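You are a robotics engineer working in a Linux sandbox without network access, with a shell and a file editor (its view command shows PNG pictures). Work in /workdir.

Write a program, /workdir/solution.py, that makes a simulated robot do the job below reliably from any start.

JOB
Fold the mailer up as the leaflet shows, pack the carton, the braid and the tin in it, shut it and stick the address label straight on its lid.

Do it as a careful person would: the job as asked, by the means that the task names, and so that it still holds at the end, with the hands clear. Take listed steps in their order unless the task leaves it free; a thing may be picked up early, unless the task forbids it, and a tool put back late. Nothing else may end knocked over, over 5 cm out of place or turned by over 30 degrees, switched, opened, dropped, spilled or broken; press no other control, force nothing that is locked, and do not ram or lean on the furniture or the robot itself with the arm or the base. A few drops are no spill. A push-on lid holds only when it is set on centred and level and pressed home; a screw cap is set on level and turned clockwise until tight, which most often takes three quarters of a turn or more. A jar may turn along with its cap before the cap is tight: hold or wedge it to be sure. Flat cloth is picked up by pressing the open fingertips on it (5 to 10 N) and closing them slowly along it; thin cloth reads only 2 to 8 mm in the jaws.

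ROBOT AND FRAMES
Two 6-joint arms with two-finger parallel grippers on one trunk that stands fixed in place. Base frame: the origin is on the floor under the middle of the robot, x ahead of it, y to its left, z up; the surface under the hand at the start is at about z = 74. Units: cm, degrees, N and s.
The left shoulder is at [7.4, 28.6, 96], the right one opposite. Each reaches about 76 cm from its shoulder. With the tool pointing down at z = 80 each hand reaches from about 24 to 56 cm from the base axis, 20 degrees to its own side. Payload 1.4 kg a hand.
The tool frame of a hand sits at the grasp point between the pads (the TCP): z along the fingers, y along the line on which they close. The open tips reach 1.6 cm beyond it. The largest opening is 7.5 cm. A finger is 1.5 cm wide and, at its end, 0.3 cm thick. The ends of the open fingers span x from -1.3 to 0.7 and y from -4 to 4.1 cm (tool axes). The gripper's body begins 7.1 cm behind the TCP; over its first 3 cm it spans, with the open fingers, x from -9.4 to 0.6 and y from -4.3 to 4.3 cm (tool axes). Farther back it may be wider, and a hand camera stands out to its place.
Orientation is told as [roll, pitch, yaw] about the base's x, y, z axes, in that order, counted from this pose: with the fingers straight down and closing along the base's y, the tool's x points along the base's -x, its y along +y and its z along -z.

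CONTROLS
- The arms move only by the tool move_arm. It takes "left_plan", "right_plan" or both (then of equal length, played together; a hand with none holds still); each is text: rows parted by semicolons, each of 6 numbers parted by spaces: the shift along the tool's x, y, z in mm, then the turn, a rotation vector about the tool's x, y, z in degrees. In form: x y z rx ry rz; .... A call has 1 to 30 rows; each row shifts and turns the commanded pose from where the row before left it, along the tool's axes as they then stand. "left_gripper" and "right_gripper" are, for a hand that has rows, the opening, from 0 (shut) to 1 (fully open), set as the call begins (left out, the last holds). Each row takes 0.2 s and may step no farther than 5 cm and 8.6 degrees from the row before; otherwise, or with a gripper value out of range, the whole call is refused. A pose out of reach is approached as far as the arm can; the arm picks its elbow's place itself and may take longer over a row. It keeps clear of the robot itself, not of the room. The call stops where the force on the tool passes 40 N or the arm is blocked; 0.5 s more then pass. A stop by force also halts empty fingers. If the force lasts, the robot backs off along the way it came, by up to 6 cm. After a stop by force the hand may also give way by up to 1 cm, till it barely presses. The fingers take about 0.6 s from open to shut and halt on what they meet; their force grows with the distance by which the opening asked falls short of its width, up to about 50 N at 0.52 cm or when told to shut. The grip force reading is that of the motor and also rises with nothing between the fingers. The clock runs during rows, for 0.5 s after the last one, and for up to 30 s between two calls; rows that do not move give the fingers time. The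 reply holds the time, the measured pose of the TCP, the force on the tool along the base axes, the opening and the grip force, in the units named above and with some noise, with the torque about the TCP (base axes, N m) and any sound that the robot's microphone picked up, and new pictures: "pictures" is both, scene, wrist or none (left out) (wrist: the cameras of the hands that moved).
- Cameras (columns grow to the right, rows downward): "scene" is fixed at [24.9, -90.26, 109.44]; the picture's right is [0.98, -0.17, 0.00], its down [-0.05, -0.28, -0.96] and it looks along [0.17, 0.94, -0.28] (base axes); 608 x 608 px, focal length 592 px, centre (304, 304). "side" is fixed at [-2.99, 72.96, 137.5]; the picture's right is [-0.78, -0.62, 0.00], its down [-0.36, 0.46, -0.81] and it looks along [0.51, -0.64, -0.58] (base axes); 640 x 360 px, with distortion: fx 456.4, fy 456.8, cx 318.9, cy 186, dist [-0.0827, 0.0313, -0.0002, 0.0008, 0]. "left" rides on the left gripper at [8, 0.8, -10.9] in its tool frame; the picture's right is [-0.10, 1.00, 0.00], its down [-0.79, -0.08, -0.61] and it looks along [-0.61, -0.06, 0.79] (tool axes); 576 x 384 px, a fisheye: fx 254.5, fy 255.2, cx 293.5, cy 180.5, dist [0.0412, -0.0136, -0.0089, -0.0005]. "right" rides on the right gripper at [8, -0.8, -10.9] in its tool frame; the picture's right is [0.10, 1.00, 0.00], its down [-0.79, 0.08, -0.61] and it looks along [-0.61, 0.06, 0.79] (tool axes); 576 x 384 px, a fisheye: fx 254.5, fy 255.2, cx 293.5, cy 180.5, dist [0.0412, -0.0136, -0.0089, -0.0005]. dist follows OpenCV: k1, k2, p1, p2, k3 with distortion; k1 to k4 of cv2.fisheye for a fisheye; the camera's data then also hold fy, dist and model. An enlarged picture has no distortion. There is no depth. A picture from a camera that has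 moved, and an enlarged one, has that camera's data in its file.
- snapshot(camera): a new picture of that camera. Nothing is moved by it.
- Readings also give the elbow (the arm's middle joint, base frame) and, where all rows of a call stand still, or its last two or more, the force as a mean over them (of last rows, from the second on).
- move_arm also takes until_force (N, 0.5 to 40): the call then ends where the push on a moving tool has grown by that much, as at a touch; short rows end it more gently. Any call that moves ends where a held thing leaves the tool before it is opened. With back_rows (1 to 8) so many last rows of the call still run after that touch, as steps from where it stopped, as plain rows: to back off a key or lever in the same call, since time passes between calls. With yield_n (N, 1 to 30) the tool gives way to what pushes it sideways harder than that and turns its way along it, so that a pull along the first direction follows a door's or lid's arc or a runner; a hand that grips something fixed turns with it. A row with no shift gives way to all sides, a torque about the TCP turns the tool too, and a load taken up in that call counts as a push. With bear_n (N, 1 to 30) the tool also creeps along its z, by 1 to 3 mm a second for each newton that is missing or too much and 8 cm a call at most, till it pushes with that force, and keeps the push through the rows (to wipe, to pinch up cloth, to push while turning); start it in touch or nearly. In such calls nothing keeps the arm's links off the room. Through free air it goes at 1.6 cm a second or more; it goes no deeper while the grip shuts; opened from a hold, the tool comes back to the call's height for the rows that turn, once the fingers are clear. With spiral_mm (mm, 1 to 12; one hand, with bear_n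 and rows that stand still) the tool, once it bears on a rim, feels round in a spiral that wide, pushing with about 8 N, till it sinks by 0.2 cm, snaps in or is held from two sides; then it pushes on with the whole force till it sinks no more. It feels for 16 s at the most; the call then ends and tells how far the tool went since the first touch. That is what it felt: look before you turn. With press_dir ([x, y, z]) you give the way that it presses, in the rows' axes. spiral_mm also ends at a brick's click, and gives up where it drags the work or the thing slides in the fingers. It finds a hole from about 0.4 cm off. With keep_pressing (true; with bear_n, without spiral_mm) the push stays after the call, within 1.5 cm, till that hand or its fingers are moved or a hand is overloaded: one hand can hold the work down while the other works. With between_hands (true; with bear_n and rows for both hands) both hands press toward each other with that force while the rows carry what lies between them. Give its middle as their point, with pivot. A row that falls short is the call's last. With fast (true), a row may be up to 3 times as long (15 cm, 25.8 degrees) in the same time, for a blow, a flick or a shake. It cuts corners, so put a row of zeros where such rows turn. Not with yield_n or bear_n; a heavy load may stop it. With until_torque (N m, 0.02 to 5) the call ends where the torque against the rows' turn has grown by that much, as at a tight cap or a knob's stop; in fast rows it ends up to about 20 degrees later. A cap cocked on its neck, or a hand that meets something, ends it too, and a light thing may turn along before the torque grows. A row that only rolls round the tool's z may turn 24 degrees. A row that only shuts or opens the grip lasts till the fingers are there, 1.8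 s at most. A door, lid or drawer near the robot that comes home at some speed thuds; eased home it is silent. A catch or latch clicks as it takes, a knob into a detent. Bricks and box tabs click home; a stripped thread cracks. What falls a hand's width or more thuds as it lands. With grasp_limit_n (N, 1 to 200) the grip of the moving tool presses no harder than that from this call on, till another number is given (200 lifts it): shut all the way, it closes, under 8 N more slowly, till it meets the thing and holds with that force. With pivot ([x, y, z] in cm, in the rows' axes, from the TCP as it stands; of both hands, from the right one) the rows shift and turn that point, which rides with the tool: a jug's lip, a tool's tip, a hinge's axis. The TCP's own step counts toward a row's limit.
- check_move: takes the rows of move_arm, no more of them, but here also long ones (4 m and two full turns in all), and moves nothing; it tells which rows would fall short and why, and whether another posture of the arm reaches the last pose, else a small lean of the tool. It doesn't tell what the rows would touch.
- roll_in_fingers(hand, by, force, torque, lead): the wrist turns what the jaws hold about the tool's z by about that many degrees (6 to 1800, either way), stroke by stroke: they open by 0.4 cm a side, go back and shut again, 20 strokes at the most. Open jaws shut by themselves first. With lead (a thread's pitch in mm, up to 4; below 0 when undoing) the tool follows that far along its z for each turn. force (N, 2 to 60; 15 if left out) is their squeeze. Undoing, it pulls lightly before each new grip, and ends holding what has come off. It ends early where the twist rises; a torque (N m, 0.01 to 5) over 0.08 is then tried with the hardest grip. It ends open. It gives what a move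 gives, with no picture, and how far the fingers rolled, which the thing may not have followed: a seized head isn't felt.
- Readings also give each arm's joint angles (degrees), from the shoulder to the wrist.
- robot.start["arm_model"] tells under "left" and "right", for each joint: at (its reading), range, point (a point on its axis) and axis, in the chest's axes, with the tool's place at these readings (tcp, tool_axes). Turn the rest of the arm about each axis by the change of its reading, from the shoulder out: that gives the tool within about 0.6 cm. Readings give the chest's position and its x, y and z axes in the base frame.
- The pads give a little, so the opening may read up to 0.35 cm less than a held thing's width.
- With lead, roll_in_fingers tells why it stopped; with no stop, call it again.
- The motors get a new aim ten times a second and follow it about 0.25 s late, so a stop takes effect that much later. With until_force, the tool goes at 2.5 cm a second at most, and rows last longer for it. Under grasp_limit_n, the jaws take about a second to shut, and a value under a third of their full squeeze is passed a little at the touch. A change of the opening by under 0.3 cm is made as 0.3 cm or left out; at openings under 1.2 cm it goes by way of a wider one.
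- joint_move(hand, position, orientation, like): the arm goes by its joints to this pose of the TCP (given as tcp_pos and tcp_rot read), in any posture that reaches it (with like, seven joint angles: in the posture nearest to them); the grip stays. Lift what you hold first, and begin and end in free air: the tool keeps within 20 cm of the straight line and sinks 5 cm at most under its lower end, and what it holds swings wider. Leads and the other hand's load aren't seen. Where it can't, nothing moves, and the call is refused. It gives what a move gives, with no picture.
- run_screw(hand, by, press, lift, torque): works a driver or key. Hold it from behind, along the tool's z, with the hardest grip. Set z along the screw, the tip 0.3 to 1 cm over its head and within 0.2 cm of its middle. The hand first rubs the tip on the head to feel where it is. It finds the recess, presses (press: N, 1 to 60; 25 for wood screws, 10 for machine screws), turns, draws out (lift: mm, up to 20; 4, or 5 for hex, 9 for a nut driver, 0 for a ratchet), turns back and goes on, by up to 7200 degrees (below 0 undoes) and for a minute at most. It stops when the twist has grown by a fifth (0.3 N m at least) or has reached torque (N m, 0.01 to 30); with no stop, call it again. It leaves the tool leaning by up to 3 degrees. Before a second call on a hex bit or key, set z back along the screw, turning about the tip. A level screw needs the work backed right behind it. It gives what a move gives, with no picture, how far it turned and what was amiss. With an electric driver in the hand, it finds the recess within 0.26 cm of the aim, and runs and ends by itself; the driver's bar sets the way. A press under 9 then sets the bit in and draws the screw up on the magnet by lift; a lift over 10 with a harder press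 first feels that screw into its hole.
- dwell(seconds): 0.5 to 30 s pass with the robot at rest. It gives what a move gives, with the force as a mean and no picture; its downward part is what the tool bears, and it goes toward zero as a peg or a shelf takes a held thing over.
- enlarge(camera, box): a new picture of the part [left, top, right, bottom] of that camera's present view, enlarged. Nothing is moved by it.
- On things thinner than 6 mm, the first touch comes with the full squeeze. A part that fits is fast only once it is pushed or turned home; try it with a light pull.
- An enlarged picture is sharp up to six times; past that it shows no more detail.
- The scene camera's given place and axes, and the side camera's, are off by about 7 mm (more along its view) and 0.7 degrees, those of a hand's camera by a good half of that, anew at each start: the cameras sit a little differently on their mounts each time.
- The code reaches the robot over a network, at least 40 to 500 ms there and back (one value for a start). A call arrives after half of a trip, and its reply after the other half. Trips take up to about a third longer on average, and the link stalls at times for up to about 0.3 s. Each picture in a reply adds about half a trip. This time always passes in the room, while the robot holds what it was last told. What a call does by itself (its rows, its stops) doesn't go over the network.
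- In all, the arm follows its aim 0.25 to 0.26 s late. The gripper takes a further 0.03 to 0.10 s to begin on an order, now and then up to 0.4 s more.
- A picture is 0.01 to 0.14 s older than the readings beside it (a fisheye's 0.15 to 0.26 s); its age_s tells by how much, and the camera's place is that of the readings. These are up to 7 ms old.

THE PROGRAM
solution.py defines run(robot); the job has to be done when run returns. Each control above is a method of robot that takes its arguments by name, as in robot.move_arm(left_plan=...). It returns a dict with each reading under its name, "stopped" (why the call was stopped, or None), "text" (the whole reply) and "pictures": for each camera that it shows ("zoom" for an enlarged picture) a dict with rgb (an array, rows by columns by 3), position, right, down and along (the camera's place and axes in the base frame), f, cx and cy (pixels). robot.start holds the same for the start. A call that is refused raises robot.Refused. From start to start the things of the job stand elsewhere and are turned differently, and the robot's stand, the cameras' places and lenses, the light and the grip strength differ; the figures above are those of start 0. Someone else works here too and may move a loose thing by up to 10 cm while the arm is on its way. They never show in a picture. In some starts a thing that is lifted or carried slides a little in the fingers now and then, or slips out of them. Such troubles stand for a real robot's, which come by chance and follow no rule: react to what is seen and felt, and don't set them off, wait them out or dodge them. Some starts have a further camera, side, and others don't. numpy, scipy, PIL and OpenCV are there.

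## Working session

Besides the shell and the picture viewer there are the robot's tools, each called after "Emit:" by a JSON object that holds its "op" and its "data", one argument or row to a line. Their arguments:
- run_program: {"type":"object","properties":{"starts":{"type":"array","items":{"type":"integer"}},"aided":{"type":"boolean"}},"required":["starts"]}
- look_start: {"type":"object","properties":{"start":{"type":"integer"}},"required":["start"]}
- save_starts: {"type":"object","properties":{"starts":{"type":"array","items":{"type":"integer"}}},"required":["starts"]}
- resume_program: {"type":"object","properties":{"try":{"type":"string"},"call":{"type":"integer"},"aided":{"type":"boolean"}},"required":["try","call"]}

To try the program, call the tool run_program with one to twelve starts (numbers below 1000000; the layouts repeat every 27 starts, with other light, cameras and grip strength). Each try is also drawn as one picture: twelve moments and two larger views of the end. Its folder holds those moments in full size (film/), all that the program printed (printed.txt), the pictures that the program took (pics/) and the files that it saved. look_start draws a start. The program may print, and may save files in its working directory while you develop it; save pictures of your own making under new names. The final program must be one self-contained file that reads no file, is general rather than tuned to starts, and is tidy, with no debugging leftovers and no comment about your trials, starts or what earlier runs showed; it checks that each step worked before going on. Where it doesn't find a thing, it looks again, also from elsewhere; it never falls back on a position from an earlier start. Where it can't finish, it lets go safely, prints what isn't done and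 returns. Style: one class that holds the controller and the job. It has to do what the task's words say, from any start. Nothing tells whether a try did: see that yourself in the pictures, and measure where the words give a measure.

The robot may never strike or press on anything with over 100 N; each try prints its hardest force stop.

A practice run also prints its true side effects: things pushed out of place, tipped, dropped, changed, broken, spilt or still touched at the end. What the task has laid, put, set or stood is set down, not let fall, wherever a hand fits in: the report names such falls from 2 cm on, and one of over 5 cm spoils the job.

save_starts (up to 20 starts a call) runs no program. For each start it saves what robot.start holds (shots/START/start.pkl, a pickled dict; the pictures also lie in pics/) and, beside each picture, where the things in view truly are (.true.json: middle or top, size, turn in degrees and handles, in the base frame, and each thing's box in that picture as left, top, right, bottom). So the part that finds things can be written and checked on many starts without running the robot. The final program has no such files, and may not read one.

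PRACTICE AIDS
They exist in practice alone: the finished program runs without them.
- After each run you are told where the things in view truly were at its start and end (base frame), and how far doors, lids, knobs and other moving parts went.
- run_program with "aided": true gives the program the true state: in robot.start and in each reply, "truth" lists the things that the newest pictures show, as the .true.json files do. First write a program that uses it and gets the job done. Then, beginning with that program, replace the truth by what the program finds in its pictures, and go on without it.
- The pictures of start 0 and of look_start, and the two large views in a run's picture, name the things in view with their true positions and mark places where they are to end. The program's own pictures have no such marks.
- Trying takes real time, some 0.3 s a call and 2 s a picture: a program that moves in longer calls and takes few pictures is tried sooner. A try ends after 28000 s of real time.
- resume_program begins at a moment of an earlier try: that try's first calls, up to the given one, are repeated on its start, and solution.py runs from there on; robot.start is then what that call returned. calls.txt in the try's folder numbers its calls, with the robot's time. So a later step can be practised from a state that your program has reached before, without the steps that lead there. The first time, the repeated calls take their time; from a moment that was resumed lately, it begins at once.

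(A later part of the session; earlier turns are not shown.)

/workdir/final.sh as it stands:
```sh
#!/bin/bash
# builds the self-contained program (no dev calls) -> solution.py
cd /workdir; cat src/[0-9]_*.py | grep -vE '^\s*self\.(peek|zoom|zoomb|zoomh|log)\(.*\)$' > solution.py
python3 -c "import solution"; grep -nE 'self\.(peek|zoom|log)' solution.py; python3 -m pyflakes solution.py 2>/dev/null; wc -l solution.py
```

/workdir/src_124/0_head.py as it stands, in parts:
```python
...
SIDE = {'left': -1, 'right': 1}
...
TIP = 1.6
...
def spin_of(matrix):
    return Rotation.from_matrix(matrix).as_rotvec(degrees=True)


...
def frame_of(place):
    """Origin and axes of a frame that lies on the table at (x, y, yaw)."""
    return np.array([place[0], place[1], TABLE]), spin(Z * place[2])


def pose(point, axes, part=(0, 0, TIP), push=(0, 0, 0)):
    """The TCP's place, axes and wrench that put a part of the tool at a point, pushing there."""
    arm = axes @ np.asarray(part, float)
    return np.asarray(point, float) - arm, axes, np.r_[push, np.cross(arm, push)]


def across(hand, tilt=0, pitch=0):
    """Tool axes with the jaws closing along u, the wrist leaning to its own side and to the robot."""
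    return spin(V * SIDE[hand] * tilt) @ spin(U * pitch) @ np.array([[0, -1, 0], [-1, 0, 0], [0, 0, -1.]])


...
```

View /workdir/v/m.png

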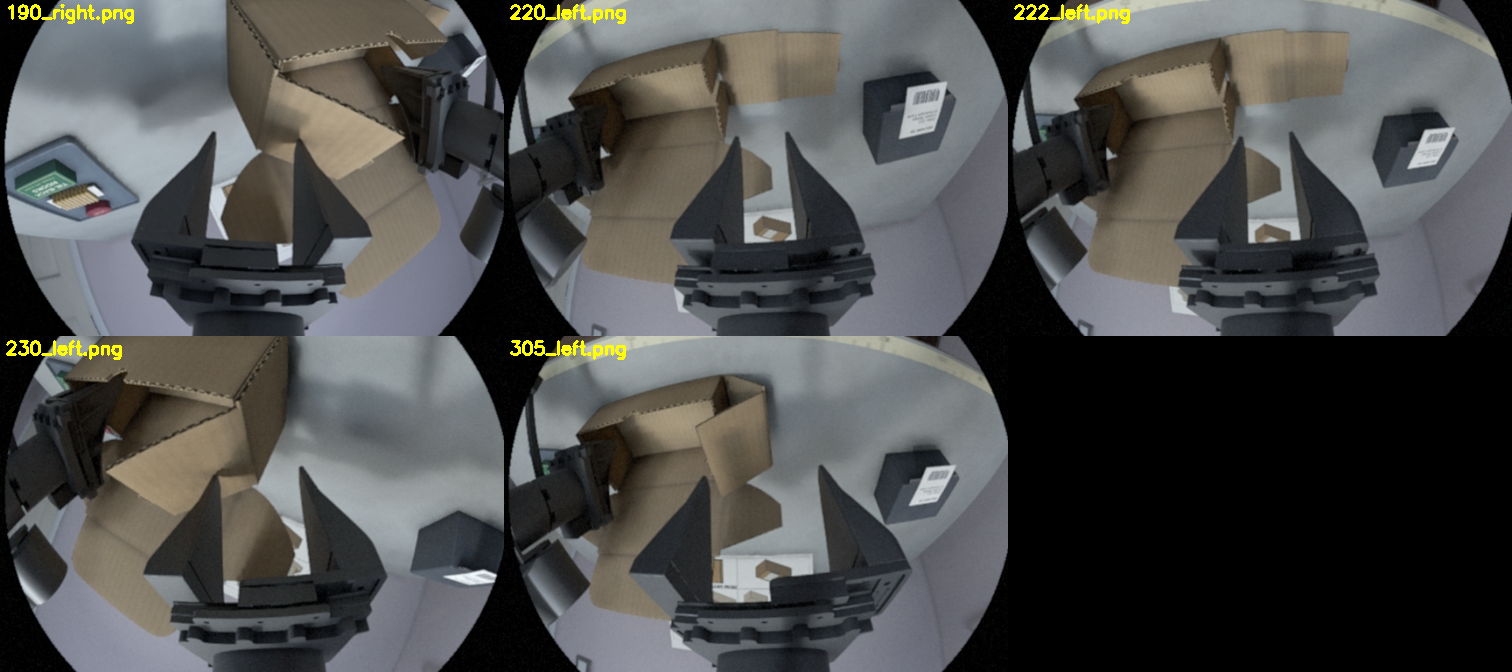

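```bash
cd /workdir && sed -n 94,245p src/1_core.py; cat > solution.py <<'EOF'
def run(robot):
    print(robot.start['text'][:1800])
    r = robot.snapshot(camera='left')
    for t in r.get('truth', []):
        if t['name'] in ('mailer', 'mailer left inner wall', 'mailer left wall top', 'mailer left outer wall', 'mailer back wall'):
            print({k: t[k] for k in t if k in ('name', 'centre', 'yaw', 'tilt', 'now')})
EOF
```

```text
    def posture(self, hand, target, joints=None, margin=1):
        """The true joint angles for a pose of the base frame, and by how much they miss it."""
        return self.inverse(hand, target[0] - self.errors[hand][16:], target[1], joints, margin)

    def to_base(self, target, place=None):
        origin, axes = frame_of(self.place if place is None else place)
        return origin + axes @ target[0], axes @ target[1], (target[2].reshape(2, 3) @ axes.T).ravel()

    def to_mailer(self, target):
        origin, axes = frame_of(self.place)
        return axes.T @ (target[0] - origin), axes.T @ target[1], (target[2].reshape(2, 3) @ axes).ravel()

    def leeway(self, hand, targets, place=None):
        """The least room (cm) that the arm has in these poses, 3 degrees of a joint's range counting as 1 cm."""
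        joints, least = None, np.inf
        for target in targets:
            tcp, tool, _ = self.to_base(target, place)
            joints, miss = self.posture(hand, (tcp, tool), joints, 0)
            if miss > .1:
                return -miss
            centres = np.r_[tcp + HAND_BALLS[:, :3] @ tool.T, self.forward(hand, joints)[3][3:5]]
            rooms = [np.linalg.norm(np.maximum(0, np.abs(centres - BEAM[0]) - BEAM[1]), axis=1), centres[:, 2] - TABLE]
            if self.feeder is not None:
                outside = [-cv2.pointPolygonTest(np.float32(self.feeder), (x, y), True) for x, y, _ in centres]
                rooms.append(np.hypot(np.maximum(0, outside), np.maximum(0, centres[:, 2] - TABLE - FEEDER)))
            least = min(least, (np.array(rooms) - np.r_[HAND_BALLS[:, 3], 3.5, 3.5]).min() + 1.5,
                        np.abs(self.arms[hand]['range'].T - joints).min() / 3)
        return least

    def reaches(self, hand, targets, place=None):
        """Whether the arm reaches these poses with its joints well inside their ranges."""
        joints = None
        for target in targets:
            joints, miss = self.posture(hand, self.to_base(target, place), joints, 6)
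            if miss > .1:
                return False
        return True

    def least_pitch(self, hand, targets_at, pitches, place=None):
        """The first of the pitches at which the arm reaches all of targets_at(pitch)."""
        for pitch in pitches:
            if self.reaches(hand, targets_at(pitch), place):
                return pitch
        raise Trouble(f'the {hand} hand cannot reach its work')

    def hover(self, hand, point, axes, place=None):
        """A pose in the air that leans toward the hand's shoulder as far as it must to be reached."""
        origin, frame = frame_of(self.place if place is None else place)
        lean = unit(np.cross(Z, (self.arms[hand]['points'][0] - origin) @ frame - point))
        tilt = self.least_pitch(hand, lambda tilt: [pose(point, spin(lean * tilt) @ axes)],
                                [*range(0, 61, 5), -10, -20], place)
        return pose(point, spin(lean * tilt) @ axes)

    def aside(self, hand, u=14, v=-3, z=16, place=None):
        """A pose beside the box from which the hand's camera sees it."""
        return self.hover(hand, (SIDE[hand] * u, v, z), across(hand, 0, 12), place)

    def nearest_posture(self, hand, target, joints):
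        """The joint angles for a pose; where that is just out of reach, the tool leans about its fingertips."""
        tip = target[0] + TIP * target[1][:, 2]
        lean = unit(np.cross(Z, self.arms[hand]['points'][0] - tip))
        for tilt in (0, 2, -2, 4, -4, 7, -7, 10, -10):
            found, miss = self.posture(hand, pose(tip, spin(lean * tilt) @ target[1]), joints)
            if miss < .3:
                return found
        raise Trouble(f'a pose is out of the {hand} hand\'s reach')

    def command_for(self, hand, target, joints):
        """The pose to ask for so that the soft arm gets to the target and pushes as it says."""
        joints, wrench = self.nearest_posture(hand, target, joints), target[2]
        tcp, _, axes, points = self.forward(hand, joints)
        push = (np.cross(axes, tcp - points) @ wrench[:3] + axes @ wrench[3:]) / 100
        sag = self.deflection(self.errors[hand], self.weight_on(hand, joints) - push)
        return self.forward(hand, joints - sag + np.degrees(push / STIFFNESS))[:2], joints

    def drive(self, ways, grip=None, step=3.0, hold=0, **options):
        """Moves the hands through poses of the base frame, in rows no longer than step."""
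        rows = {hand: [] for hand in ways}
        last = {hand: self.aim[hand] for hand in ways}
        for k in range(max(map(len, ways.values()))):
            goal = {hand: way[min(k, len(way) - 1)] for hand, way in ways.items()}
            change = {hand: (goal[hand][0] - a[0], spin_of(a[1].T @ goal[hand][1]), goal[hand][2] - a[2])
                      for hand, a in last.items()}
            count = max(int(np.ceil(max(np.linalg.norm(shift) / step, np.linalg.norm(turn) / min(7.5, 4 * step),
                                        np.linalg.norm(push[:3]) / 3, .5) - 1e-6))
                        for shift, turn, push in change.values())
            for hand, (shift, turn, push) in change.items():
                a = last[hand]
                rows[hand] += [(a[0] + shift * t, a[1] @ spin(turn * t), a[2] + push * t)
                               for t in np.arange(1, count + 1) / count]
            last = goal
        for hand in ways:
            rows[hand] += rows[hand][-1:] * hold
        grips = {f'{hand}_gripper': gap / OPENING for hand, gap in (grip or {}).items()}
        while any(rows.values()):
            plans = {hand: self.plan(hand, way[:30]) for hand, way in rows.items()}
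            texts = {f'{hand}_plan': plan[0] for hand, plan in plans.items()}
            self.listen(self.robot.move_arm(**texts, **grips, **options))
            for hand, plan in plans.items():
                self.command[hand], self.aim[hand] = plan[1], rows[hand][:30][-1]
            stop, done = self.reply['stopped'] or 'out of reach' * ('short' in self.reply['text']), 30
            if stop:
                count = max(map(len, rows.values()))
                rows = {hand: rows.get(hand, [self.aim[hand]] * count) for hand in HANDS}
                for hand in HANDS if self.reply['stopped'] else ways:
                    self.command[hand], self.aim[hand] = self.reading(hand), self.where(hand)
                    self.doubts[hand] = [.25, .33, .5, 1]
                if 'left the tool' not in stop:
                    raise Blocked(f'a move was cut short: {stop}')
                if self.carrying:
                    raise Trouble(f'the {self.carrying} slipped out of the fingers')
                done = min(int(re.search(r'\d+', stop)[0]), count - 3)
            rows = {hand: way[max(0, done):] for hand, way in rows.items()}
        for hand in ways:
            if self.doubts[hand] and self.in_free_air(hand):
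                self.settle(hand, self.doubts[hand].pop())

    def plan(self, hand, rows):
        """The text that takes one hand through these poses, and the pose that it is then asked to keep."""
        joints, steps, (asked, axes) = self.joints(hand), [], self.command[hand]
        for row in rows:
            (tcp, tool), joints = self.command_for(hand, row, joints)
            shift, turn = (tcp - asked) @ axes, spin_of(axes.T @ tool)
            share = 1 / max(1, np.linalg.norm(shift) / 4.9, np.linalg.norm(turn) / 8.5)
            steps.append(' '.join(f'{x * share:.3f}' for x in [*shift * 10, *turn]))
            asked, axes = asked + axes @ shift * share, axes @ spin(turn * share)
        return ';'.join(steps), (asked, axes)

    def listen(self, reply):
        self.reply = reply
        self.clicks += str(reply.get('heard', '')).count('click')

    def move(self, ways, grip=None, place=None, **options):
        """Moves the hands through poses of the mailer's frame, or of the frame at another place."""
        ways = {hand: [self.to_base(target, place) for target in way] for hand, way in ways.items()}
        self.drive(ways, grip, **options)

    def swing(self, hand, target, place=None):
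        """Poses of the base frame by which the joints turn evenly to a target, the tool not sinking on the way."""
        start, goal = self.aim[hand], self.to_base(target, place)
        first, last = self.posture(hand, start, self.joints(hand))[0], self.posture(hand, goal)[0]
        way = []
        for share in np.linspace(0, 1, 3 + int(np.abs(last - first).max() / 15))[1:-1]:
            tcp, tool = self.forward(hand, first + (last - first) * share)[:2]
            tcp = tcp + self.errors[hand][16:]
            way.append((tcp + Z * max(0, min(start[0][2], goal[0][2]) - tcp[2]), tool, np.zeros(6)))
        return way + [goal]

    def go(self, hand, *way, grip=None, **options):
        self.move({hand: way}, None if grip is None else {hand: grip}, **options)

    def press(self, hand, at, force, up=.6):
```

Emit:
{"op": "resume_program", "data": {
  "try": "125_start1057",
  "call": 197,
  "aided": true
}}

```text
start 1057: the program ran to its end; ended at 372 s after 1 calls; force stops 0; side effects: parcel right side is still touched; parcel right inner is still touched; parcel left side is still touched; parcel left inner is still touched; picture: runs/127_start1057/film.png
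truly, at the start (base frame, cm): mailer middle [48.9, 12.1, 74.1], turned -124.0 degrees; carton middle [45.9, -29.4, 75.2], turned -97.0 degrees; mailer inside top [49.3, 11.9, 74.3], turned -124.0 degrees; braid middle [54.0, -30.8, 75.2], turned -104.0 degrees; tin middle [62.2, -32.2, 75.2], turned -92.0 degrees; address label middle [43.3, 39.3, 81.5], turned -79.0 degrees; label feeder middle [47.3, 40.0, 77.7], turned -79.0 degrees; mailer left front ear middle [48.0, 26.3, 74.1], turned to -0.0 degrees (shut 90.0, open 0.0); mailer front wall middle [41.6, 17.0, 74.1], turned to 0.0 degrees (shut 90.0, open 0.0); order tray middle [54.0, -30.8, 74.6], turned -100.0 degrees; mailer left wall top middle [58.3, 26.3, 74.1], turned to 0.0 degrees (shut 90.0, open 0.0); mailer left outer wall middle [56.1, 23.0, 74.1], turned to -0.0 degrees (shut 90.0, open 0.0); mailer left inner wall middle [60.5, 29.5, 74.1], turned to 0.0 degrees (shut 90.0, open 0.0); mailer right front ear middle [35.5, 7.5, 74.1], turned to -0.0 degrees (shut 90.0, open 0.0)
truly, at the end (base frame, cm): mailer middle [38.6, -0.7, 74.1], turned -83.0 degrees; carton middle [45.9, -29.4, 75.2], turned -97.0 degrees; mailer inside top [39.0, -0.6, 74.3], turned -83.0 degrees; braid middle [54.0, -30.8, 75.2], turned -104.0 degrees; tin middle [62.2, -32.2, 75.2], turned -92.0 degrees; address label middle [43.3, 39.3, 81.5], turned -79.0 degrees; mailer left inner wall middle [37.9, 5.3, 78.9], turned to 34.3 degrees (shut 90.0, open 0.0); mailer right inner wall middle [39.7, -9.3, 77.9], turned to 88.6 degrees (shut 90.0, open 0.0); mailer right outer wall middle [39.7, -9.9, 77.8], turned to 90.3 degrees (shut 90.0, open 0.0); mailer right front ear middle [36.8, -10.0, 77.7], turned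 to 89.8 degrees (shut 90.0, open 0.0); mailer left outer wall middle [37.4, 8.5, 77.8], turned to 90.3 degrees (shut 90.0, open 0.0); mailer right wall top middle [39.7, -9.6, 81.4], turned to 91.8 degrees (shut 90.0, open 0.0); mailer left wall top middle [37.5, 8.2, 81.4], turned to 99.2 degrees (shut 90.0, open 0.0); mailer right back ear middle [42.7, -9.3, 77.7], turned to 89.8 degrees (shut 90.0, open 0.0); mailer left front ear middle [34.6, 7.7, 77.7], turned to 94.4 degrees (shut 90.0, open 0.0); mailer left back ear middle [40.5, 8.6, 77.7], turned to 90.6 degrees (shut 90.0, open 0.0)
truly, parts that move: mailer left front ear turns from 90 (shut) to 0 (open) degrees: -0 at the start, -37.5 to 172 on the way, 94.4 at the end; mailer front wall turns from 90 (shut) to 0 (open) degrees: 0 at the start, 0 to 149.4 on the way, 88.6 at the end; mailer left wall top turns from 90 (shut) to 0 (open) degrees: 0 at the start, 0 to 99.3 on the way, 99.2 at the end; mailer left outer wall turns from 90 (shut) to 0 (open) degrees: -0 at the start, -0 to 90.4 on the way, 90.3 at the end; mailer left inner wall turns from 90 (shut) to 0 (open) degrees: 0 at the start, 0 to 34.3 on the way, 34.3 at the end; mailer right front ear turns from 90 (shut) to 0 (open) degrees: -0 at the start, -37.5 to 172 on the way, 89.8 at the end; mailer right inner wall turns from 90 (shut) to 0 (open) degrees: 0 at the start, 0 to 110.8 on the way, 88.6 at the end; mailer right outer wall turns from 90 (shut) to 0 (open) degrees: -0 at the start, -0 to 90.4 on the way, 90.3 at the end
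t: 372.1
left_tcp_pos: [37.68, 5.69, 78.77]
left_tcp_rot: [-3.3, -32.1, 10.2]
left_force: [-2.0, 4.2, 2.7]
left_torque: [-0.11, -0.01, -0.04]
left_finger_gap: 5.43
left_grasp_force: 1.0
left_joint angles: [42.5, 28.4, 0.0, 118.5, 9.6, 112.8, 47.0]
left_elbow: [16.69, 20.19, 119.2]
left hand out of reach, approached as far as the arm can: row 5 (row 5: the arm would meet the other arm; short by 0.4 cm and 1.0 degrees)
right_tcp_pos: [38.37, -7.99, 79.02]
right_tcp_rot: [4.0, -35.9, 3.5]
right_force: [-2.5, -1.8, 19.9]
right_torque: [-0.12, 0.21, -0.08]
right_finger_gap: 0.87
right_grasp_force: 52.9
right_joint angles: [37.9, 23.7, 0.0, 128.6, -5.2, 105.8, 28.4]
right_elbow: [16.0, -22.31, 120.22]
left joints allow a turn about the tool's z of: [0.0, -70.0]
chest position: [-0.02, -0.0, 96.0]
chest axes: [[1.0, 0.0, 0.0003], [0.0, 1.0, 0.0], [-0.0003, 0.0, 1.0]]
{'name': 'mailer', 'centre': [38.6, -0.7, 74.1], 'yaw': -83.0, 'tilt': 0}
{'name': 'mailer left inner wall', 'centre': [37.9, 5.3, 78.9], 'now': 34.3}
{'name': 'mailer left outer wall', 'centre': [37.4, 8.5, 77.8], 'now': 90.3}
{'name': 'mailer left wall top', 'centre': [37.5, 8.2, 81.4], 'now': 99.2}
```

```bash
cd /workdir && ./final.sh
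```

```text
1900 solution.py
```

```bash
cd /workdir; grep -l "other arm" runs/09[5-9]*/log.txt runs/1*/log.txt | head -20; grep -h "short" runs/1[01]*/log.txt runs/12*/log.txt | cut -c1-330 | head -20; sed -n 1,64p src/0_head.py; sed -n 124,178p src/0_head.py; sed -n 1,93p src/1_core.py
```

```text
259 l t 414.5 aim [-9.6   1.76  2.29] err [0.77 0.04 0.12] rot [ 0.  -2.4 -0.9] F [0. 0. 0.] g 2.42 0.0   left hand out of reach, approached as far as the arm can: row 1 (row 1: the arm can't take that pose from this posture; short by 0.0 cm and 6.0 degrees)[40.1, 25.3, 0.0, 133.4, -15.7, 113.2, 35.7]
278 l t 442.7 aim [-9.6   1.76  2.23] err [0.29 0.21 0.28] rot [ 0.8 -1.2 -0.4] F [-1. -0.  0.] g 2.41 0.2   left hand out of reach, approached as far as the arm can: row 1 (row 1: the arm can't take that pose from this posture; short by 0.0 cm and 6.0 degrees)[40.0, 25.1, 0.0, 133.6, -15.7, 114.6, 35.2]
298 l t 473.2 aim [-9.6   1.76  2.36] err [0.03 0.11 0.01] rot [ 0.8 -0.7  0.3] F [-0.  0.  0.] g 2.38 0.0   left hand out of reach, approached as far as the arm can: row 1 (row 1: the arm can't take that pose from this posture; short by 0.0 cm and 5.0 degrees)[40.2, 25.3, 0.0, 133.7, -15.4, 115.4, 35.8]
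ERR Blocked('a move was cut short: stopped in row 6 (right hand): the force on the tool passed its limit at 42 N (the readings are from after the stop); the commanded pose is now the measured one') roll_side:1350 move:799 drive:1931 drive:772
"""Folds a roll-end mailer, packs three things in it, shuts it and labels it.

Units are cm, degrees and N. Most poses are given in the mailer's frame: u to the right along
its length, v toward the lid, z up from the table.
"""
import re
from contextlib import contextmanager, suppress

import cv2
import numpy as np
from scipy import ndimage
from scipy.optimize import least_squares
from scipy.spatial.transform import Rotation

HANDS = ('left', 'right')
SIDE = {'left': -1, 'right': 1}
OTHER = {'left': 'right', 'right': 'left'}
U, V, Z = np.eye(3)
TABLE = 74.0
CARD = 0.3

# The arms: the joints that move, their stiffness (N m/rad), and what is expected of their errors
# (six joint offsets, the camera mount's shift and turn, the sag of four joints, a shift of the whole).
# The fingertips are truest in the home posture, straight ahead of the shoulder.
JOINTS = [0, 1, 3, 4, 5, 6]
STIFFNESS = np.array([200, 250, 200, 18, 14, 12.])
USUAL_ERRORS = np.r_[np.zeros(12), .05, .18, .42, .45, 0, 0, .3]
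ERROR_SPREAD = np.r_[.5, .5, .5, 2.6, 2, 2.3, [.35] * 6, .02, .04, .1, .1, 3, 3, 3]
HOME_SPREAD = .25
OPENING = 7.5
BOTH_OPEN, BOTH_SHUT = dict.fromkeys(HANDS, OPENING), dict.fromkeys(HANDS, 0)
TIP = 1.6
# Balls (tool x, y, z and radius) that stand for the hand behind its fingers, and the robot's own beam.
HAND_BALLS = np.array([(8.5, 0, -12, 2.4), (-4.4, 0, -12, 3), (-4.4, 0, -17, 3.2)]
                      + [(x, y, -7.5, 1.6) for x in (-8.4, -.3) for y in (-3.2, 3.2)])
BEAM = np.array([0, 0, 85.75]), np.array([15.5, 60, 3.75])
# Edges of an open finger as its camera sees them: two ends, the way out, points along it.
FINGER_EDGES = [((-1.01, 3.75, 1), (-3.2, 3.75, -2.2), (0, -1, 0), 10),
                ((.7, 4, 1.2), (.7, 4.375, -.9), (0, 1, 0), 7),
                ((.7, 4.648, -1.8), (.7, 5.77, -4.5), (0, 1, 0), 7),
                ((.7, 3.85, 1.33), (.7, 3.95, 1.33), (0, 0, 1), 3)]

# The mailer's creases and its height when folded.
WALL, EAR, OUTER, LID, WING, TUCK = 5.15, 9.0, 9.33, 12.41, 8.19, 22.33
HEIGHT = 7.46
# Blocks (middle and half size) that stand for the open box: its body, its lid with the wings, and the tuck.
OPEN_BOX = np.array([[(0, 0, 3.8), (9.5, 5.3, 3.8)], [(0, 5.2, 12), (14.5, .3, 4.5)], [(0, 5.2, 20), (8, .3, 4)]])

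# The label's size, how far from its end it is pinched, and the height at which the feeder holds it out.
LABEL = np.array([6, 8.5])
LABEL_GRIP = 1.3
LABEL_AT = 2.1
FEEDER = 7.5

# The goods: the coloured part's width, its length on top and the length that shows at its foot;
# mixes of red, green and blue that are high on it, and how high at least.
GOODS = {'carton': (np.array([4.8, 7.5, 7.5]), [(-1, 2, -1)], .085),
         'braid': (np.array([4.8, 6.2, 4.2]), [(1, 0, -1), (0, 2, -2)], .1),
         'tin': (np.array([5.1, 5.1, 5.1]), [(1, -2, 1)], .12)}
LENGTH = {'carton': 7.5, 'braid': 8.5, 'tin': 5.1}
THICK = 1.6
TRAY = .4


def frame_of(place):
    """Origin and axes of a frame that lies on the table at (x, y, yaw)."""
    return np.array([place[0], place[1], TABLE]), spin(Z * place[2])


def pose(point, axes, part=(0, 0, TIP), push=(0, 0, 0)):
    """The TCP's place, axes and wrench that put a part of the tool at a point, pushing there."""
    arm = axes @ np.asarray(part, float)
    return np.asarray(point, float) - arm, axes, np.r_[push, np.cross(arm, push)]


def across(hand, tilt=0, pitch=0):
    """Tool axes with the jaws closing along u, the wrist leaning to its own side and to the robot."""
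    return spin(V * SIDE[hand] * tilt) @ spin(U * pitch) @ np.array([[0, -1, 0], [-1, 0, 0], [0, 0, -1.]])


def along(hand, tilt=0, pitch=0):
    """The same with the jaws closing along v and the camera on the hand's own side."""
    g = SIDE[hand]
    return spin(U * pitch) @ spin(V * g * tilt) @ np.diag([g, -g, -1.])


def edgewise(turn, tilt, side):
    """Tool axes with one jaw over the other, pointing along v but turned aside and tilted down."""
    return spin(-U * tilt) @ spin(Z * turn) @ np.array([side * U, -side * Z, V]).T


def tip_for(pitch):
    """The corner of the shut fingertips that is lowest when the hand is pitched back."""
    return np.array([.7 * np.clip(pitch / 5, 0, 1), 0, TIP])


def arc(crease, out, upright, gap, corner=0):
    """Gives poses in which the outer finger's pad works on a flap, at an angle and a radius from its crease.

    The flap lies along `out`; `upright` are the tool's axes with the jaws closing that way.
    """
    crease, out = np.asarray(crease, float), np.asarray(out, float)

    def at(angle, radius, tilt, inward=0, onward=0, down=0, up=0, gap=gap):
        ray, ahead = out * cos(angle) + Z * sin(angle), Z * cos(angle) - out * sin(angle)
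        return pose(crease + radius * ray + up * Z, spin(np.cross(Z, out) * tilt) @ upright,
                    (corner, np.sign(upright[:, 1] @ out) * gap / 2, TIP), onward * ahead - inward * ray - down * Z)
    return at


def lifted(target, shift):
    return target[0] + shift, target[1], np.zeros(6)


def raised_to(target, height):
    """A pose of the base frame, lifted if need be to this height over the table."""
    return lifted(target, Z * max(0, TABLE + height - target[0][2]))




class Trouble(Exception):
    """A step did not work."""


class Blocked(Trouble):
    """A move was stopped on its way, or lost its hold."""


class MailerJob:
    """Controls the two arms and does the job."""

    def __init__(self, robot):
        self.robot, self.reply = robot, robot.start
        chest = np.array(robot.start['chest position'])
        self.arms = {}
        for hand in HANDS:
            model = robot.start['arm_model'][hand]
            self.arms[hand] = {
                'at': np.array(model['at'])[JOINTS], 'range': np.array(model['range'])[JOINTS],
                'points': np.array(model['point'])[JOINTS] + chest, 'axes': unit(np.array(model['axis'])[JOINTS]),
                'tcp': np.array(model['tcp']) + chest,
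                'tool': Rotation.from_matrix(np.array(model['tool_axes']).T).as_matrix()}
            self.arms[hand]['home'] = self.inverse(hand, np.array([38, -31 * SIDE[hand], 82]), np.diag([-1, 1, -1.]))[0]
        self.errors = {hand: USUAL_ERRORS.copy() for hand in HANDS}
        self.command = {hand: self.reading(hand) for hand in HANDS}
        self.aim = {hand: self.where(hand) for hand in HANDS}
        self.doubts = {hand: [] for hand in HANDS}
        self.sightings, self.mounts, self.browns = [], [], {}
        self.place = np.array([0, 0, -90.])
        self.angles = {}
        self.clicks = self.edge = 0
        self.tray = self.feeder = self.working_place = None
        self.pinned = self.holding = self.carrying = self.way_back = None

    # ------------------------------------------------------------ arms

    def forward(self, hand, joints):
        """The tool's pose, and the joints' axes and places, at these joint angles."""
        arm, turn, shift, axes, points = self.arms[hand], np.eye(3), np.zeros(3), [], []
        for axis, point, angle in zip(arm['axes'], arm['points'], joints - arm['at']):
            axes.append(turn @ axis)
            points.append(turn @ point + shift)
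            turn = turn @ spin(axis * angle)
            shift = points[-1] - turn @ point
        return turn @ arm['tcp'] + shift, turn @ arm['tool'], np.array(axes), np.array(points)

    def inverse(self, hand, tcp, tool, joints=None, margin=1):
        """Joint angles for a pose, and by how much they miss it."""
        arm = self.arms[hand]
        joints = np.array([0, 20, 80, 80, 90, 0.]) if joints is None else joints
        for _ in range(60):
            now, now_tool, axes, points = self.forward(hand, joints)
            miss = np.r_[tcp - now, 20 * np.radians(spin_of(tool @ now_tool.T))]
            if np.linalg.norm(miss) < .005:
                break
            slope = np.r_[np.cross(axes, now - points).T, 20 * axes.T]
            step = np.degrees(np.linalg.solve(slope.T @ slope + .5 * np.eye(6), slope.T @ miss))
            step *= min(1, 20 / np.abs(step).max())
            joints = np.clip(joints + step, arm['range'][:, 0] + margin, arm['range'][:, 1] - margin)
        return joints, np.linalg.norm(miss)

    def weight_on(self, hand, joints):
        """The torques (N m) that the arm's own weight puts on its joints."""
        tcp, tool, axes, points = self.forward(hand, joints)
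        masses = np.array([0, 1.2, 1, .4, .4, .7])
        centres = np.array([points[0], points[1:3].mean(0), points[2:4].mean(0), points[4], points[4],
                            tcp - 12 * tool[:, 2]])
        return np.array([axes[i] @ np.cross(masses[i:] @ (centres[i:] - points[i]), -.098 * Z) for i in range(6)])

    @staticmethod
    def deflection(errors, torques):
        """How far the joints truly stand from their readings under these torques."""
        return errors[:6] + np.r_[0, errors[12:16], 0] * torques

    def reading(self, hand):
        turn = Rotation.from_euler('xyz', self.reply[f'{hand}_tcp_rot'], degrees=True).as_matrix()
        return np.array(self.reply[f'{hand}_tcp_pos']), turn * [-1, 1, -1]

    def joints(self, hand):
        return self.inverse(hand, *self.reading(hand), np.array(self.reply[f'{hand}_joint angles'])[JOINTS], 0)[0]

    def truly(self, hand, joints, torques, errors):
        """The tool's true place and axes at these joint readings."""
        tcp, tool = self.forward(hand, joints + self.deflection(errors, torques))[:2]
        return tcp + errors[16:], tool

    def where(self, hand):
        """The tool's true pose in the base frame."""
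        joints = self.joints(hand)
        return self.truly(hand, joints, self.weight_on(hand, joints), self.errors[hand]) + (np.zeros(6),)
```

```bash
cd /workdir && sed -n 140,184p src/3_fold.py; sed -n 330,400p src/3_fold.py; cat src/7_job.py; grep -n "hands\|def " mock.py | head -40
```

```text
                return
        raise Trouble(f'the {name} would not fold')

    def on_back_ear(self, hand, angle, pitch, down=0, back=0):
        """The pose in which the jaws straddle a back ear while the back wall stands at this angle."""
        axes = across(hand, 0, pitch)
        return pose(spin(U * angle) @ (SIDE[hand] * EAR, 4.6, 2.8) + (0, WALL, CARD / 2) - back * axes[:, 2], axes,
                    (0, 0, 0), -down * Z)

    def take_by_ear(self, hand, angle, pitch):
        """Pinches a back ear while the back wall stands at this angle."""
        for gap in (3, 4.5, 6):
            self.go(hand, *[self.on_back_ear(hand, angle, pitch, back=back) for back in (7, 3)], grip=gap)
            self.go(hand, self.on_back_ear(hand, angle, pitch), step=1)
            self.go(hand, self.on_back_ear(hand, angle, pitch), grip=0, hold=4, grasp_limit_n=200)
            if .08 < self.gap(hand) < .7:
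                return
            self.go(hand, *[self.on_back_ear(hand, angle, pitch, back=back) for back in (0, 0, 0, 9)], grip=gap)
            self.angles['back'] = angle
            self.look([hand], [f'{hand} back ear'])
        raise Trouble(f'the {hand} back ear was missed')

    def raise_back_wall(self):
        """Turns the back wall upright by its ears, hand over hand; the left hand then keeps it there."""
        self.move({hand: [pose((g * 14, -4, 16), along(hand)), pose((g * 13, 0, 15), across(hand, 0, 10))]
                   for hand, g in SIDE.items()})
        for hand in HANDS * 4:
            angle = np.clip(self.angles.get('back', 0), 0, 86)
            until = min(angle + 36, 87)
            first = self.least_pitch(hand, lambda p: [self.on_back_ear(hand, angle, p, back=b) for b in (0, 6)],
                                     np.arange(45 - until + angle, 46, 3))
            self.take_by_ear(hand, angle, first)
            if self.holding:
                here = self.held(0)
                self.go(OTHER[hand], here, here, here, lifted(here, -7 * here[1][:, 2]), grip=3)
            turning = [self.on_back_ear(hand, a, first + a - angle, 3) for a in np.linspace(angle, until, 5)]
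            self.go(hand, *turning, step=1)
            self.holding, self.angles['back'] = (hand, turning[-1]), until - 3
            self.go(OTHER[hand], self.aside(OTHER[hand]))
            self.look([OTHER[hand]], ['back'])
            if hand == 'left' and self.angles['back'] > 83:
                self.hold(9)
                return
        raise Trouble('the back wall would not stand up')

        self.place = np.array(goal, float)

    # ------------------------------------------------------------ the job

    def fold(self):
        """Folds the flat blank into an open box with both side walls locked."""
        self.crease_back_ear('right')
        self.crease_back_ear('left')
        self.stand_front_wall()
        self.crease_front_ear('left')
        self.crease_front_ear('right')
        self.raise_back_wall()
        self.roll_side('right')
        self.lock_side('right')
        self.change_hands()
        self.roll_side('left')
        self.lock_side('left')

    def withdraw(self):
        """Puts back what is carried, opens both hands and lifts them clear."""
        if self.carrying:
            with suppress(Trouble):
                self.drive({'right': self.swing('right', self.to_mailer(self.way_back[0]))})
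                self.drive({'right': self.way_back}, step=1, hold=1)
            self.carrying = None
        for hand in HANDS:
            try:
                here = self.where(hand)
                self.drive({hand: [here] * 3 + [raised_to(here, 16)]},
                           {hand: min(OPENING, self.gap(hand) + 1.5)}, step=2)
            except Trouble as trouble:
                print(f'The {hand} hand is not clear: {trouble}.')

    def run(self):
        steps = [('fold the mailer', (self.look_around, self.square_up, self.fold)),
                 ('pack the carton, the braid and the tin', (self.pack,)),
                 ('shut the lid', (self.make_room_for_lid, self.crease_wings, self.fold_tuck, self.shut_lid)),
                 ('stick the label on', (self.stick_label,))]
        for k, (_, parts) in enumerate(steps):
            try:
                for part in parts:
                    part()
            except (Trouble, self.robot.Refused) as trouble:
                print(f'Stopped because {trouble}. Not done:', '; '.join(name for name, _ in steps[k:]) + '.')
                self.withdraw()
                return
        print('The mailer is folded, packed, shut and labelled.')
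7:    def __init__(s,st): s.start=st; s.r={k:v for k,v in st.items() if k not in('pictures','arm_model')}; s.t=0; s.trace=[]
8:    def move_arm(s,**k):
20:    def dwell(s,**k): return dict(s.r)
23:def rect(c,sz,yaw): return np.array([np.array(c)[:2]+(spin(Z*yaw)@[a*sz[0]/2,b*sz[1]/2,0])[:2] for a,b in ((1,1),(1,-1),(-1,-1),(-1,1))])
25:    def peek(s,*a): pass
26:    def zoom(s,*a,**k): pass
27:    def log(s,*a): pass
28:    def zoomb(s,*a): pass
29:    def view(s,h): return None
30:    def survey(s,stations):
32:    def measure(s,hands,name,c,*a,**k): s.angles[name]=90; return 90
33:    def locate(s,*a,**k): return 1
34:    def listen(s,r): s.reply=r; s.clicks+=1
35:    def gap(s,h): return 1
36:    def press(s,h,at,f,up=.6): s.go(h,at(up,0),at(0,0),at(0,f),step=.5); return 0,f
37:    def find_mailer(s,*a): pass
38:    def look(s,hands=HANDS,creases=()):
42:    def sight_good(s,name,near=0): t=s.T[name]; return np.r_[t['centre'][:2],t['yaw']+90 if name!='tin' else 0],TRAY
43:    def take_by_ear(s,h,a,p): s.go(h,*[s.on_back_ear(h,a,p,back=b) for b in (7,3,0)],grip=3)
44:    def keep_square(s): pass
45:    def holds_good(s,name): return True
46:    def lies_in_box(s,name,floor):
48:    def view(s,h): return s
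49:    def roomy_place(s,*a):
51:    def plan_label(s,l):
53:def likeliest(views,place,angles,name,c): return c[-1]
54:def find_label(j,near,height,reach=16): l=j.T['address label']; return (np.r_[l['centre'][:2],l['yaw']] if reach==16 else j.place),1
55:def find_held_label(*a): return np.zeros(2),1
56:def make(n):
66:def seg(a,b,st=.5): a,b=np.array(a,float),np.array(b,float); return np.linspace(a,b,int(np.linalg.norm(b-a)/st)+2)
67:def finger():
74:def boxpts(lo,hi,st=.8):
77:def cyl(a,b,r,st=1.):
83:def parts(j,h,p,R,gap,q0=None):
86:def boxd(X,c,yaw,half): return np.linalg.norm(np.maximum(0,np.abs((X-c)@spin(Z*yaw))-half),axis=1).min()
87:def pdist(X,k,T):
92:def room(j,H):
103:        if d[k]<4: out.append(('hands',d[k]-1,nm('left',i[k])+'-'+nm('right',k)))
105:def audit(j,lim=1.5,every=3):
124:def check(j,A,poses,lim=.6,skip=()):
```

```bash
cd /workdir && sed -n 83,104p mock.py; cat src/0_head.py > solution.py && cat >> solution.py <<'EOF'

def run(robot):
    f = open('log.txt', 'w')
    def now(h):
        return np.array(robot.start[f'{h}_tcp_pos']), Rotation.from_euler('xyz', robot.start[f'{h}_tcp_rot'], degrees=True).as_matrix() * [-1, 1, -1]
    def text(h, poses):
        p, R = now(h); out = []
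        for q, S in poses:
            out.append(' '.join('%.3f' % x for x in [*(q - p) @ R * 10, *spin_of(R.T @ S)])); p, R = q, S
        return ';'.join(out)
    def B(t, place):
        o, A = frame_of(place); return o + A @ t[0], A @ t[1]
    def side(h, u, z, tilt=0, gap=0, pitch=32, v=.4):
        return pose((SIDE[h] * u, v, z), across(h, tilt, pitch), (0, SIDE[h] * gap / 2, TIP))
    def probe(place, hp=32, hv=.4, ht=0, mp=32, mt=0, hz=3, z=1.6, show=False):
        us = np.arange(9, -2, -.4)
        L = [(now('left')[0] + [0, 5, 0], now('left')[1])] + [B(side('left', u, z, mt, 5.4, mp), place) for u in us]
        R = [now('right')] + [B(side('right', 9, hz, ht, 0, hp, hv), place)] * len(us)
        r = robot.check_move(left_plan=text('left', L), right_plan=text('right', R))
        if show: print(r['text'][:900], file=f)
        m = re.search(r'row (\d+): ([^;]*)', r['text'])
        print(place, dict(hp=hp, hv=hv, ht=ht, mp=mp, mt=mt, z=z), 'limit u', (round(us[int(m[1]) - 2], 1), m[2][:50]) if m else r['text'][:150], file=f, flush=True)
    P = (38.5, 0, -83)
    probe(P, show=True)
    for pl in ((38.5, 0, -90), (38.5, 0, -97), (41, 0, -83), (41, 0, -90), (44, 0, -90), (38.5, 6, -90), (38.5, -6, -90), (38.5, 6, -83), (38.5, -6, -97)): probe(pl)
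    for hp in (20, 26, 38, 44): probe(P, hp=hp)
    for mp in (26, 38): probe(P, mp=mp)
    for mt in (3, 6): probe(P, mt=mt)
    for ht in (3, 6): probe(P, ht=ht)
    for hv in (-2, 2): probe(P, hv=hv)
    for z in (3, 5.5): probe(P, z=z)
EOF
```

```text
def parts(j,h,p,R,gap,q0=None):
    q,e=j.inverse(h,p,R,q0); _,_,A,Pt=j.forward(h,q); f=lambda X:p+X@R.T; w=p+R@[-4.4,0,-16.6]; r=j.arms[h]['range']
    return dict(f1=f(FING+[0,gap/2,0]),f2=f(FING*[1,-1,1]-[0,gap/2,0]),plate=f(PLATE),body=f(BODY),cam=f(CAM[h]),motor=cyl(w,w+unit(Pt[4]-w)*8.5,2.9),wrist=cyl(w+unit(Pt[4]-w)*4,Pt[3],2.8),fore=cyl(Pt[3],Pt[2],3.5,2)),q,(np.minimum(q-r[:,0],r[:,1]-q) if e<.2 else np.r_[-e,np.ones(5)*99])
def boxd(X,c,yaw,half): return np.linalg.norm(np.maximum(0,np.abs((X-c)@spin(Z*yaw))-half),axis=1).min()
def pdist(X,k,T):
    R,t=T[k]; Y=(X-t)@R; poly=np.array(PANELS[k][3],float); a=poly; b=np.roll(poly,-1,0); d=b-a; L=(d*d).sum(1)+1e-9
    w=Y[:,None,:2]-a; s=np.clip((w*d).sum(2)/L,0,1); e=np.linalg.norm(w-s[...,None]*d,axis=2).min(1)
    cr=d[:,0]*w[...,1]-d[:,1]*w[...,0]; ins=(cr>=-1e-9).all(1)|(cr<=1e-9).all(1)
    return np.where(ins,np.abs(Y[:,2])-.15,np.hypot(e,np.maximum(0,np.abs(Y[:,2])-.15)))
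def room(j,H):
    l=j.T['address label']; B=spin(Z*l['yaw']); out=[]
    (c,sz,a)=cv2.minAreaRect(np.float32(j.tray))
    for h,(P,q,m) in H.items():
        out.append(('joint',m.min()/3,f'{h[0]}{m.argmin()}'))
        for n,X in P.items():
            out+=[('feeder',min(boxd(X,l['centre']+B@[0,4.05,-3.75],l['yaw'],[6,5.9,3.75]),boxd(X,l['centre'],l['yaw'],[3,4.25,0])),h[0]+n),('tray',boxd(X,[*c,75],a,[sz[0]/2,sz[1]/2,1]),h[0]+n),('beam',boxd(X,[0,0,85.75],0,[14.5,60,2.75])-1,h[0]+n)]
            if n not in('f1','f2'): out.append(('table',X[:,2].min()-74,h[0]+n))
    if len(H)==2:
        A,Bb=[np.vstack(list(H[h][0].values())) for h in HANDS]; d,i=cKDTree(A).query(Bb,distance_upper_bound=4); k=d.argmin()
        nm=lambda h,i:list(H[h][0])[np.searchsorted(np.cumsum([len(x) for x in H[h][0].values()]),i,'right')]
        if d[k]<4: out.append(('hands',d[k]-1,nm('left',i[k])+'-'+nm('right',k)))
    return out
```

Emit:
{"op": "resume_program", "data": {
  "try": "125_start1057",
  "call": 197
}}

```text
start 1057: the program ran to its end; ended at 377 s after 24 calls; force stops 0; side effects: parcel right side is still touched; parcel right inner is still touched; parcel left side is still touched; parcel left inner is still touched; picture: runs/128_start1057/film.png
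truly, at the start (base frame, cm): mailer middle [48.9, 12.1, 74.1], turned -124.0 degrees; carton middle [45.9, -29.4, 75.2], turned -97.0 degrees; mailer inside top [49.3, 11.9, 74.3], turned -124.0 degrees; braid middle [54.0, -30.8, 75.2], turned -104.0 degrees; tin middle [62.2, -32.2, 75.2], turned -92.0 degrees; address label middle [43.3, 39.3, 81.5], turned -79.0 degrees; label feeder middle [47.3, 40.0, 77.7], turned -79.0 degrees; mailer left front ear middle [48.0, 26.3, 74.1], turned to -0.0 degrees (shut 90.0, open 0.0); mailer front wall middle [41.6, 17.0, 74.1], turned to 0.0 degrees (shut 90.0, open 0.0); order tray middle [54.0, -30.8, 74.6], turned -100.0 degrees; mailer left wall top middle [58.3, 26.3, 74.1], turned to 0.0 degrees (shut 90.0, open 0.0); mailer left outer wall middle [56.1, 23.0, 74.1], turned to -0.0 degrees (shut 90.0, open 0.0); mailer left inner wall middle [60.5, 29.5, 74.1], turned to 0.0 degrees (shut 90.0, open 0.0); mailer right front ear middle [35.5, 7.5, 74.1], turned to -0.0 degrees (shut 90.0, open 0.0)
truly, at the end (base frame, cm): mailer middle [38.6, -0.7, 74.1], turned -83.0 degrees; carton middle [45.9, -29.4, 75.2], turned -97.0 degrees; braid middle [54.0, -30.8, 75.2], turned -104.0 degrees; tin middle [62.2, -32.2, 75.2], turned -92.0 degrees; address label middle [43.3, 39.3, 81.5], turned -79.0 degrees; mailer left inner wall middle [37.9, 5.3, 78.9], turned to 34.2 degrees (shut 90.0, open 0.0); mailer right inner wall middle [39.7, -9.3, 77.9], turned to 88.6 degrees (shut 90.0, open 0.0); mailer right outer wall middle [39.8, -9.9, 77.8], turned to 90.3 degrees (shut 90.0, open 0.0); mailer right front ear middle [36.8, -10.0, 77.7], turned to 89.8 degrees (shut 90.0, open 0.0); mailer left outer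 wall middle [37.4, 8.5, 77.8], turned to 90.3 degrees (shut 90.0, open 0.0); mailer right wall top middle [39.7, -9.6, 81.4], turned to 91.8 degrees (shut 90.0, open 0.0); mailer left wall top middle [37.5, 8.2, 81.4], turned to 99.2 degrees (shut 90.0, open 0.0); mailer right back ear middle [42.7, -9.3, 77.7], turned to 89.8 degrees (shut 90.0, open 0.0); mailer left front ear middle [34.6, 7.7, 77.7], turned to 93.3 degrees (shut 90.0, open 0.0); mailer front wall middle [33.4, -1.3, 77.8], turned to 88.6 degrees (shut 90.0, open 0.0); mailer back wall middle [43.8, 0.0, 77.8], turned to 88.1 degrees (shut 90.0, open 0.0)
truly, parts that move: mailer left front ear turns from 90 (shut) to 0 (open) degrees: -0 at the start, -0 to 94.5 on the way, 93.3 at the end; mailer front wall turns from 90 (shut) to 0 (open) degrees: 0 at the start, 0 to 88.6 on the way, 88.6 at the end; mailer left wall top turns from 90 (shut) to 0 (open) degrees: 0 at the start, 0 to 99.3 on the way, 99.2 at the end; mailer left outer wall turns from 90 (shut) to 0 (open) degrees: -0 at the start, -0 to 90.3 on the way, 90.3 at the end; mailer left inner wall turns from 90 (shut) to 0 (open) degrees: 0 at the start, 0 to 34.3 on the way, 34.2 at the end; mailer right front ear turns from 90 (shut) to 0 (open) degrees: -0 at the start, -0 to 89.8 on the way, 89.8 at the end; mailer right inner wall turns from 90 (shut) to 0 (open) degrees: 88.6 at the start, 88.6 to 88.6 on the way, 88.6 at the end; mailer right outer wall turns from 90 (shut) to 0 (open) degrees: 90.3 at the start, 90.3 to 90.3 on the way, 90.3 at the end
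```

```bash
cd /workdir && ./final.sh; cat $(ls -d runs/* | tail -1)/log.txt
```

```text
1900 solution.py
left hand would fall short: row 20, 21, 22, 23, 24, 25, 26, 27, 28, 29 (row 20: the arm would meet the other arm; short by 0.4 cm and 0.0 degrees; no clear posture reaches the last pose from here; it does with the tool turned by [-10.0, 9.0, -5.0] degrees about the base axes)
(38.5, 0, -83) {'hp': 32, 'hv': 0.4, 'ht': 0, 'mp': 32, 'mt': 0, 'z': 1.6} limit u (np.float64(1.8), 'the arm would meet the other arm')
(38.5, 0, -90) {'hp': 32, 'hv': 0.4, 'ht': 0, 'mp': 32, 'mt': 0, 'z': 1.6} limit u (np.float64(3.0), 'the arm would meet the other arm')
(38.5, 0, -97) {'hp': 32, 'hv': 0.4, 'ht': 0, 'mp': 32, 'mt': 0, 'z': 1.6} limit u (np.float64(1.8), 'the arm would meet the other arm')
(41, 0, -83) {'hp': 32, 'hv': 0.4, 'ht': 0, 'mp': 32, 'mt': 0, 'z': 1.6} limit u (np.float64(1.8), 'the arm would meet the other arm')
(41, 0, -90) {'hp': 32, 'hv': 0.4, 'ht': 0, 'mp': 32, 'mt': 0, 'z': 1.6} limit u (np.float64(2.6), 'the arm would meet the other arm')
(44, 0, -90) {'hp': 32, 'hv': 0.4, 'ht': 0, 'mp': 32, 'mt': 0, 'z': 1.6} limit u (np.float64(2.2), 'the arm would meet the other arm')
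(38.5, 6, -90) {'hp': 32, 'hv': 0.4, 'ht': 0, 'mp': 32, 'mt': 0, 'z': 1.6} limit u (np.float64(1.8), 'the arm would meet the other arm')
(38.5, -6, -90) {'hp': 32, 'hv': 0.4, 'ht': 0, 'mp': 32, 'mt': 0, 'z': 1.6} limit u (np.float64(1.8), 'the arm would meet the other arm')
(38.5, 6, -83) {'hp': 32, 'hv': 0.4, 'ht': 0, 'mp': 32, 'mt': 0, 'z': 1.6} limit u (np.float64(3.0), 'the arm would meet the other arm')
(38.5, -6, -97) {'hp': 32, 'hv': 0.4, 'ht': 0, 'mp': 32, 'mt': 0, 'z': 1.6} limit u (np.float64(3.0), 'the arm would meet the other arm')
(38.5, 0, -83) {'hp': 20, 'hv': 0.4, 'ht': 0, 'mp': 32, 'mt': 0, 'z': 1.6} limit u (np.float64(-0.2), 'the arm would meet the other arm')
(38.5, 0, -83) {'hp': 26, 'hv': 0.4, 'ht': 0, 'mp': 32, 'mt': 0, 'z': 1.6} limit u (np.float64(1.0), 'the arm would meet the other arm')
(38.5, 0, -83) {'hp': 38, 'hv': 0.4, 'ht': 0, 'mp': 32, 'mt': 0, 'z': 1.6} limit u (np.float64(2.6), 'the arm would meet the other arm')
(38.5, 0, -83) {'hp': 44, 'hv': 0.4, 'ht': 0, 'mp': 32, 'mt': 0, 'z': 1.6} limit u (np.float64(1.4), 'the arm would meet the other arm')
(38.5, 0, -83) {'hp': 32, 'hv': 0.4, 'ht': 0, 'mp': 26, 'mt': 0, 'z': 1.6} limit u (np.float64(2.6), 'the arm would meet the other arm')
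(38.5, 0, -83) {'hp': 32, 'hv': 0.4, 'ht': 0, 'mp': 38, 'mt': 0, 'z': 1.6} limit u (np.float64(1.0), 'the arm would meet the other arm')
(38.5, 0, -83) {'hp': 32, 'hv': 0.4, 'ht': 0, 'mp': 32, 'mt': 3, 'z': 1.6} limit u (np.float64(1.0), 'the arm would meet the other arm')
(38.5, 0, -83) {'hp': 32, 'hv': 0.4, 'ht': 0, 'mp': 32, 'mt': 6, 'z': 1.6} limit u (np.float64(0.2), 'the arm would meet the other arm')
(38.5, 0, -83) {'hp': 32, 'hv': 0.4, 'ht': 3, 'mp': 32, 'mt': 0, 'z': 1.6} limit u (np.float64(1.0), 'the arm would meet the other arm')
(38.5, 0, -83) {'hp': 32, 'hv': 0.4, 'ht': 6, 'mp': 32, 'mt': 0, 'z': 1.6} limit u (np.float64(-0.2), 'the arm would meet the other arm')
(38.5, 0, -83) {'hp': 32, 'hv': -2, 'ht': 0, 'mp': 32, 'mt': 0, 'z': 1.6} limit u (np.float64(3.0), 'the arm would meet the other arm')
(38.5, 0, -83) {'hp': 32, 'hv': 2, 'ht': 0, 'mp': 32, 'mt': 0, 'z': 1.6} limit u (np.float64(1.0), 'the arm would meet the other arm')
(38.5, 0, -83) {'hp': 32, 'hv': 0.4, 'ht': 0, 'mp': 32, 'mt': 0, 'z': 3} limit u (np.float64(2.2), 'the arm would meet the other arm')
(38.5, 0, -83) {'hp': 32, 'hv': 0.4, 'ht': 0, 'mp': 32, 'mt': 0, 'z': 5.5} limit u (np.float64(2.2), 'the arm would meet the other arm')
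```

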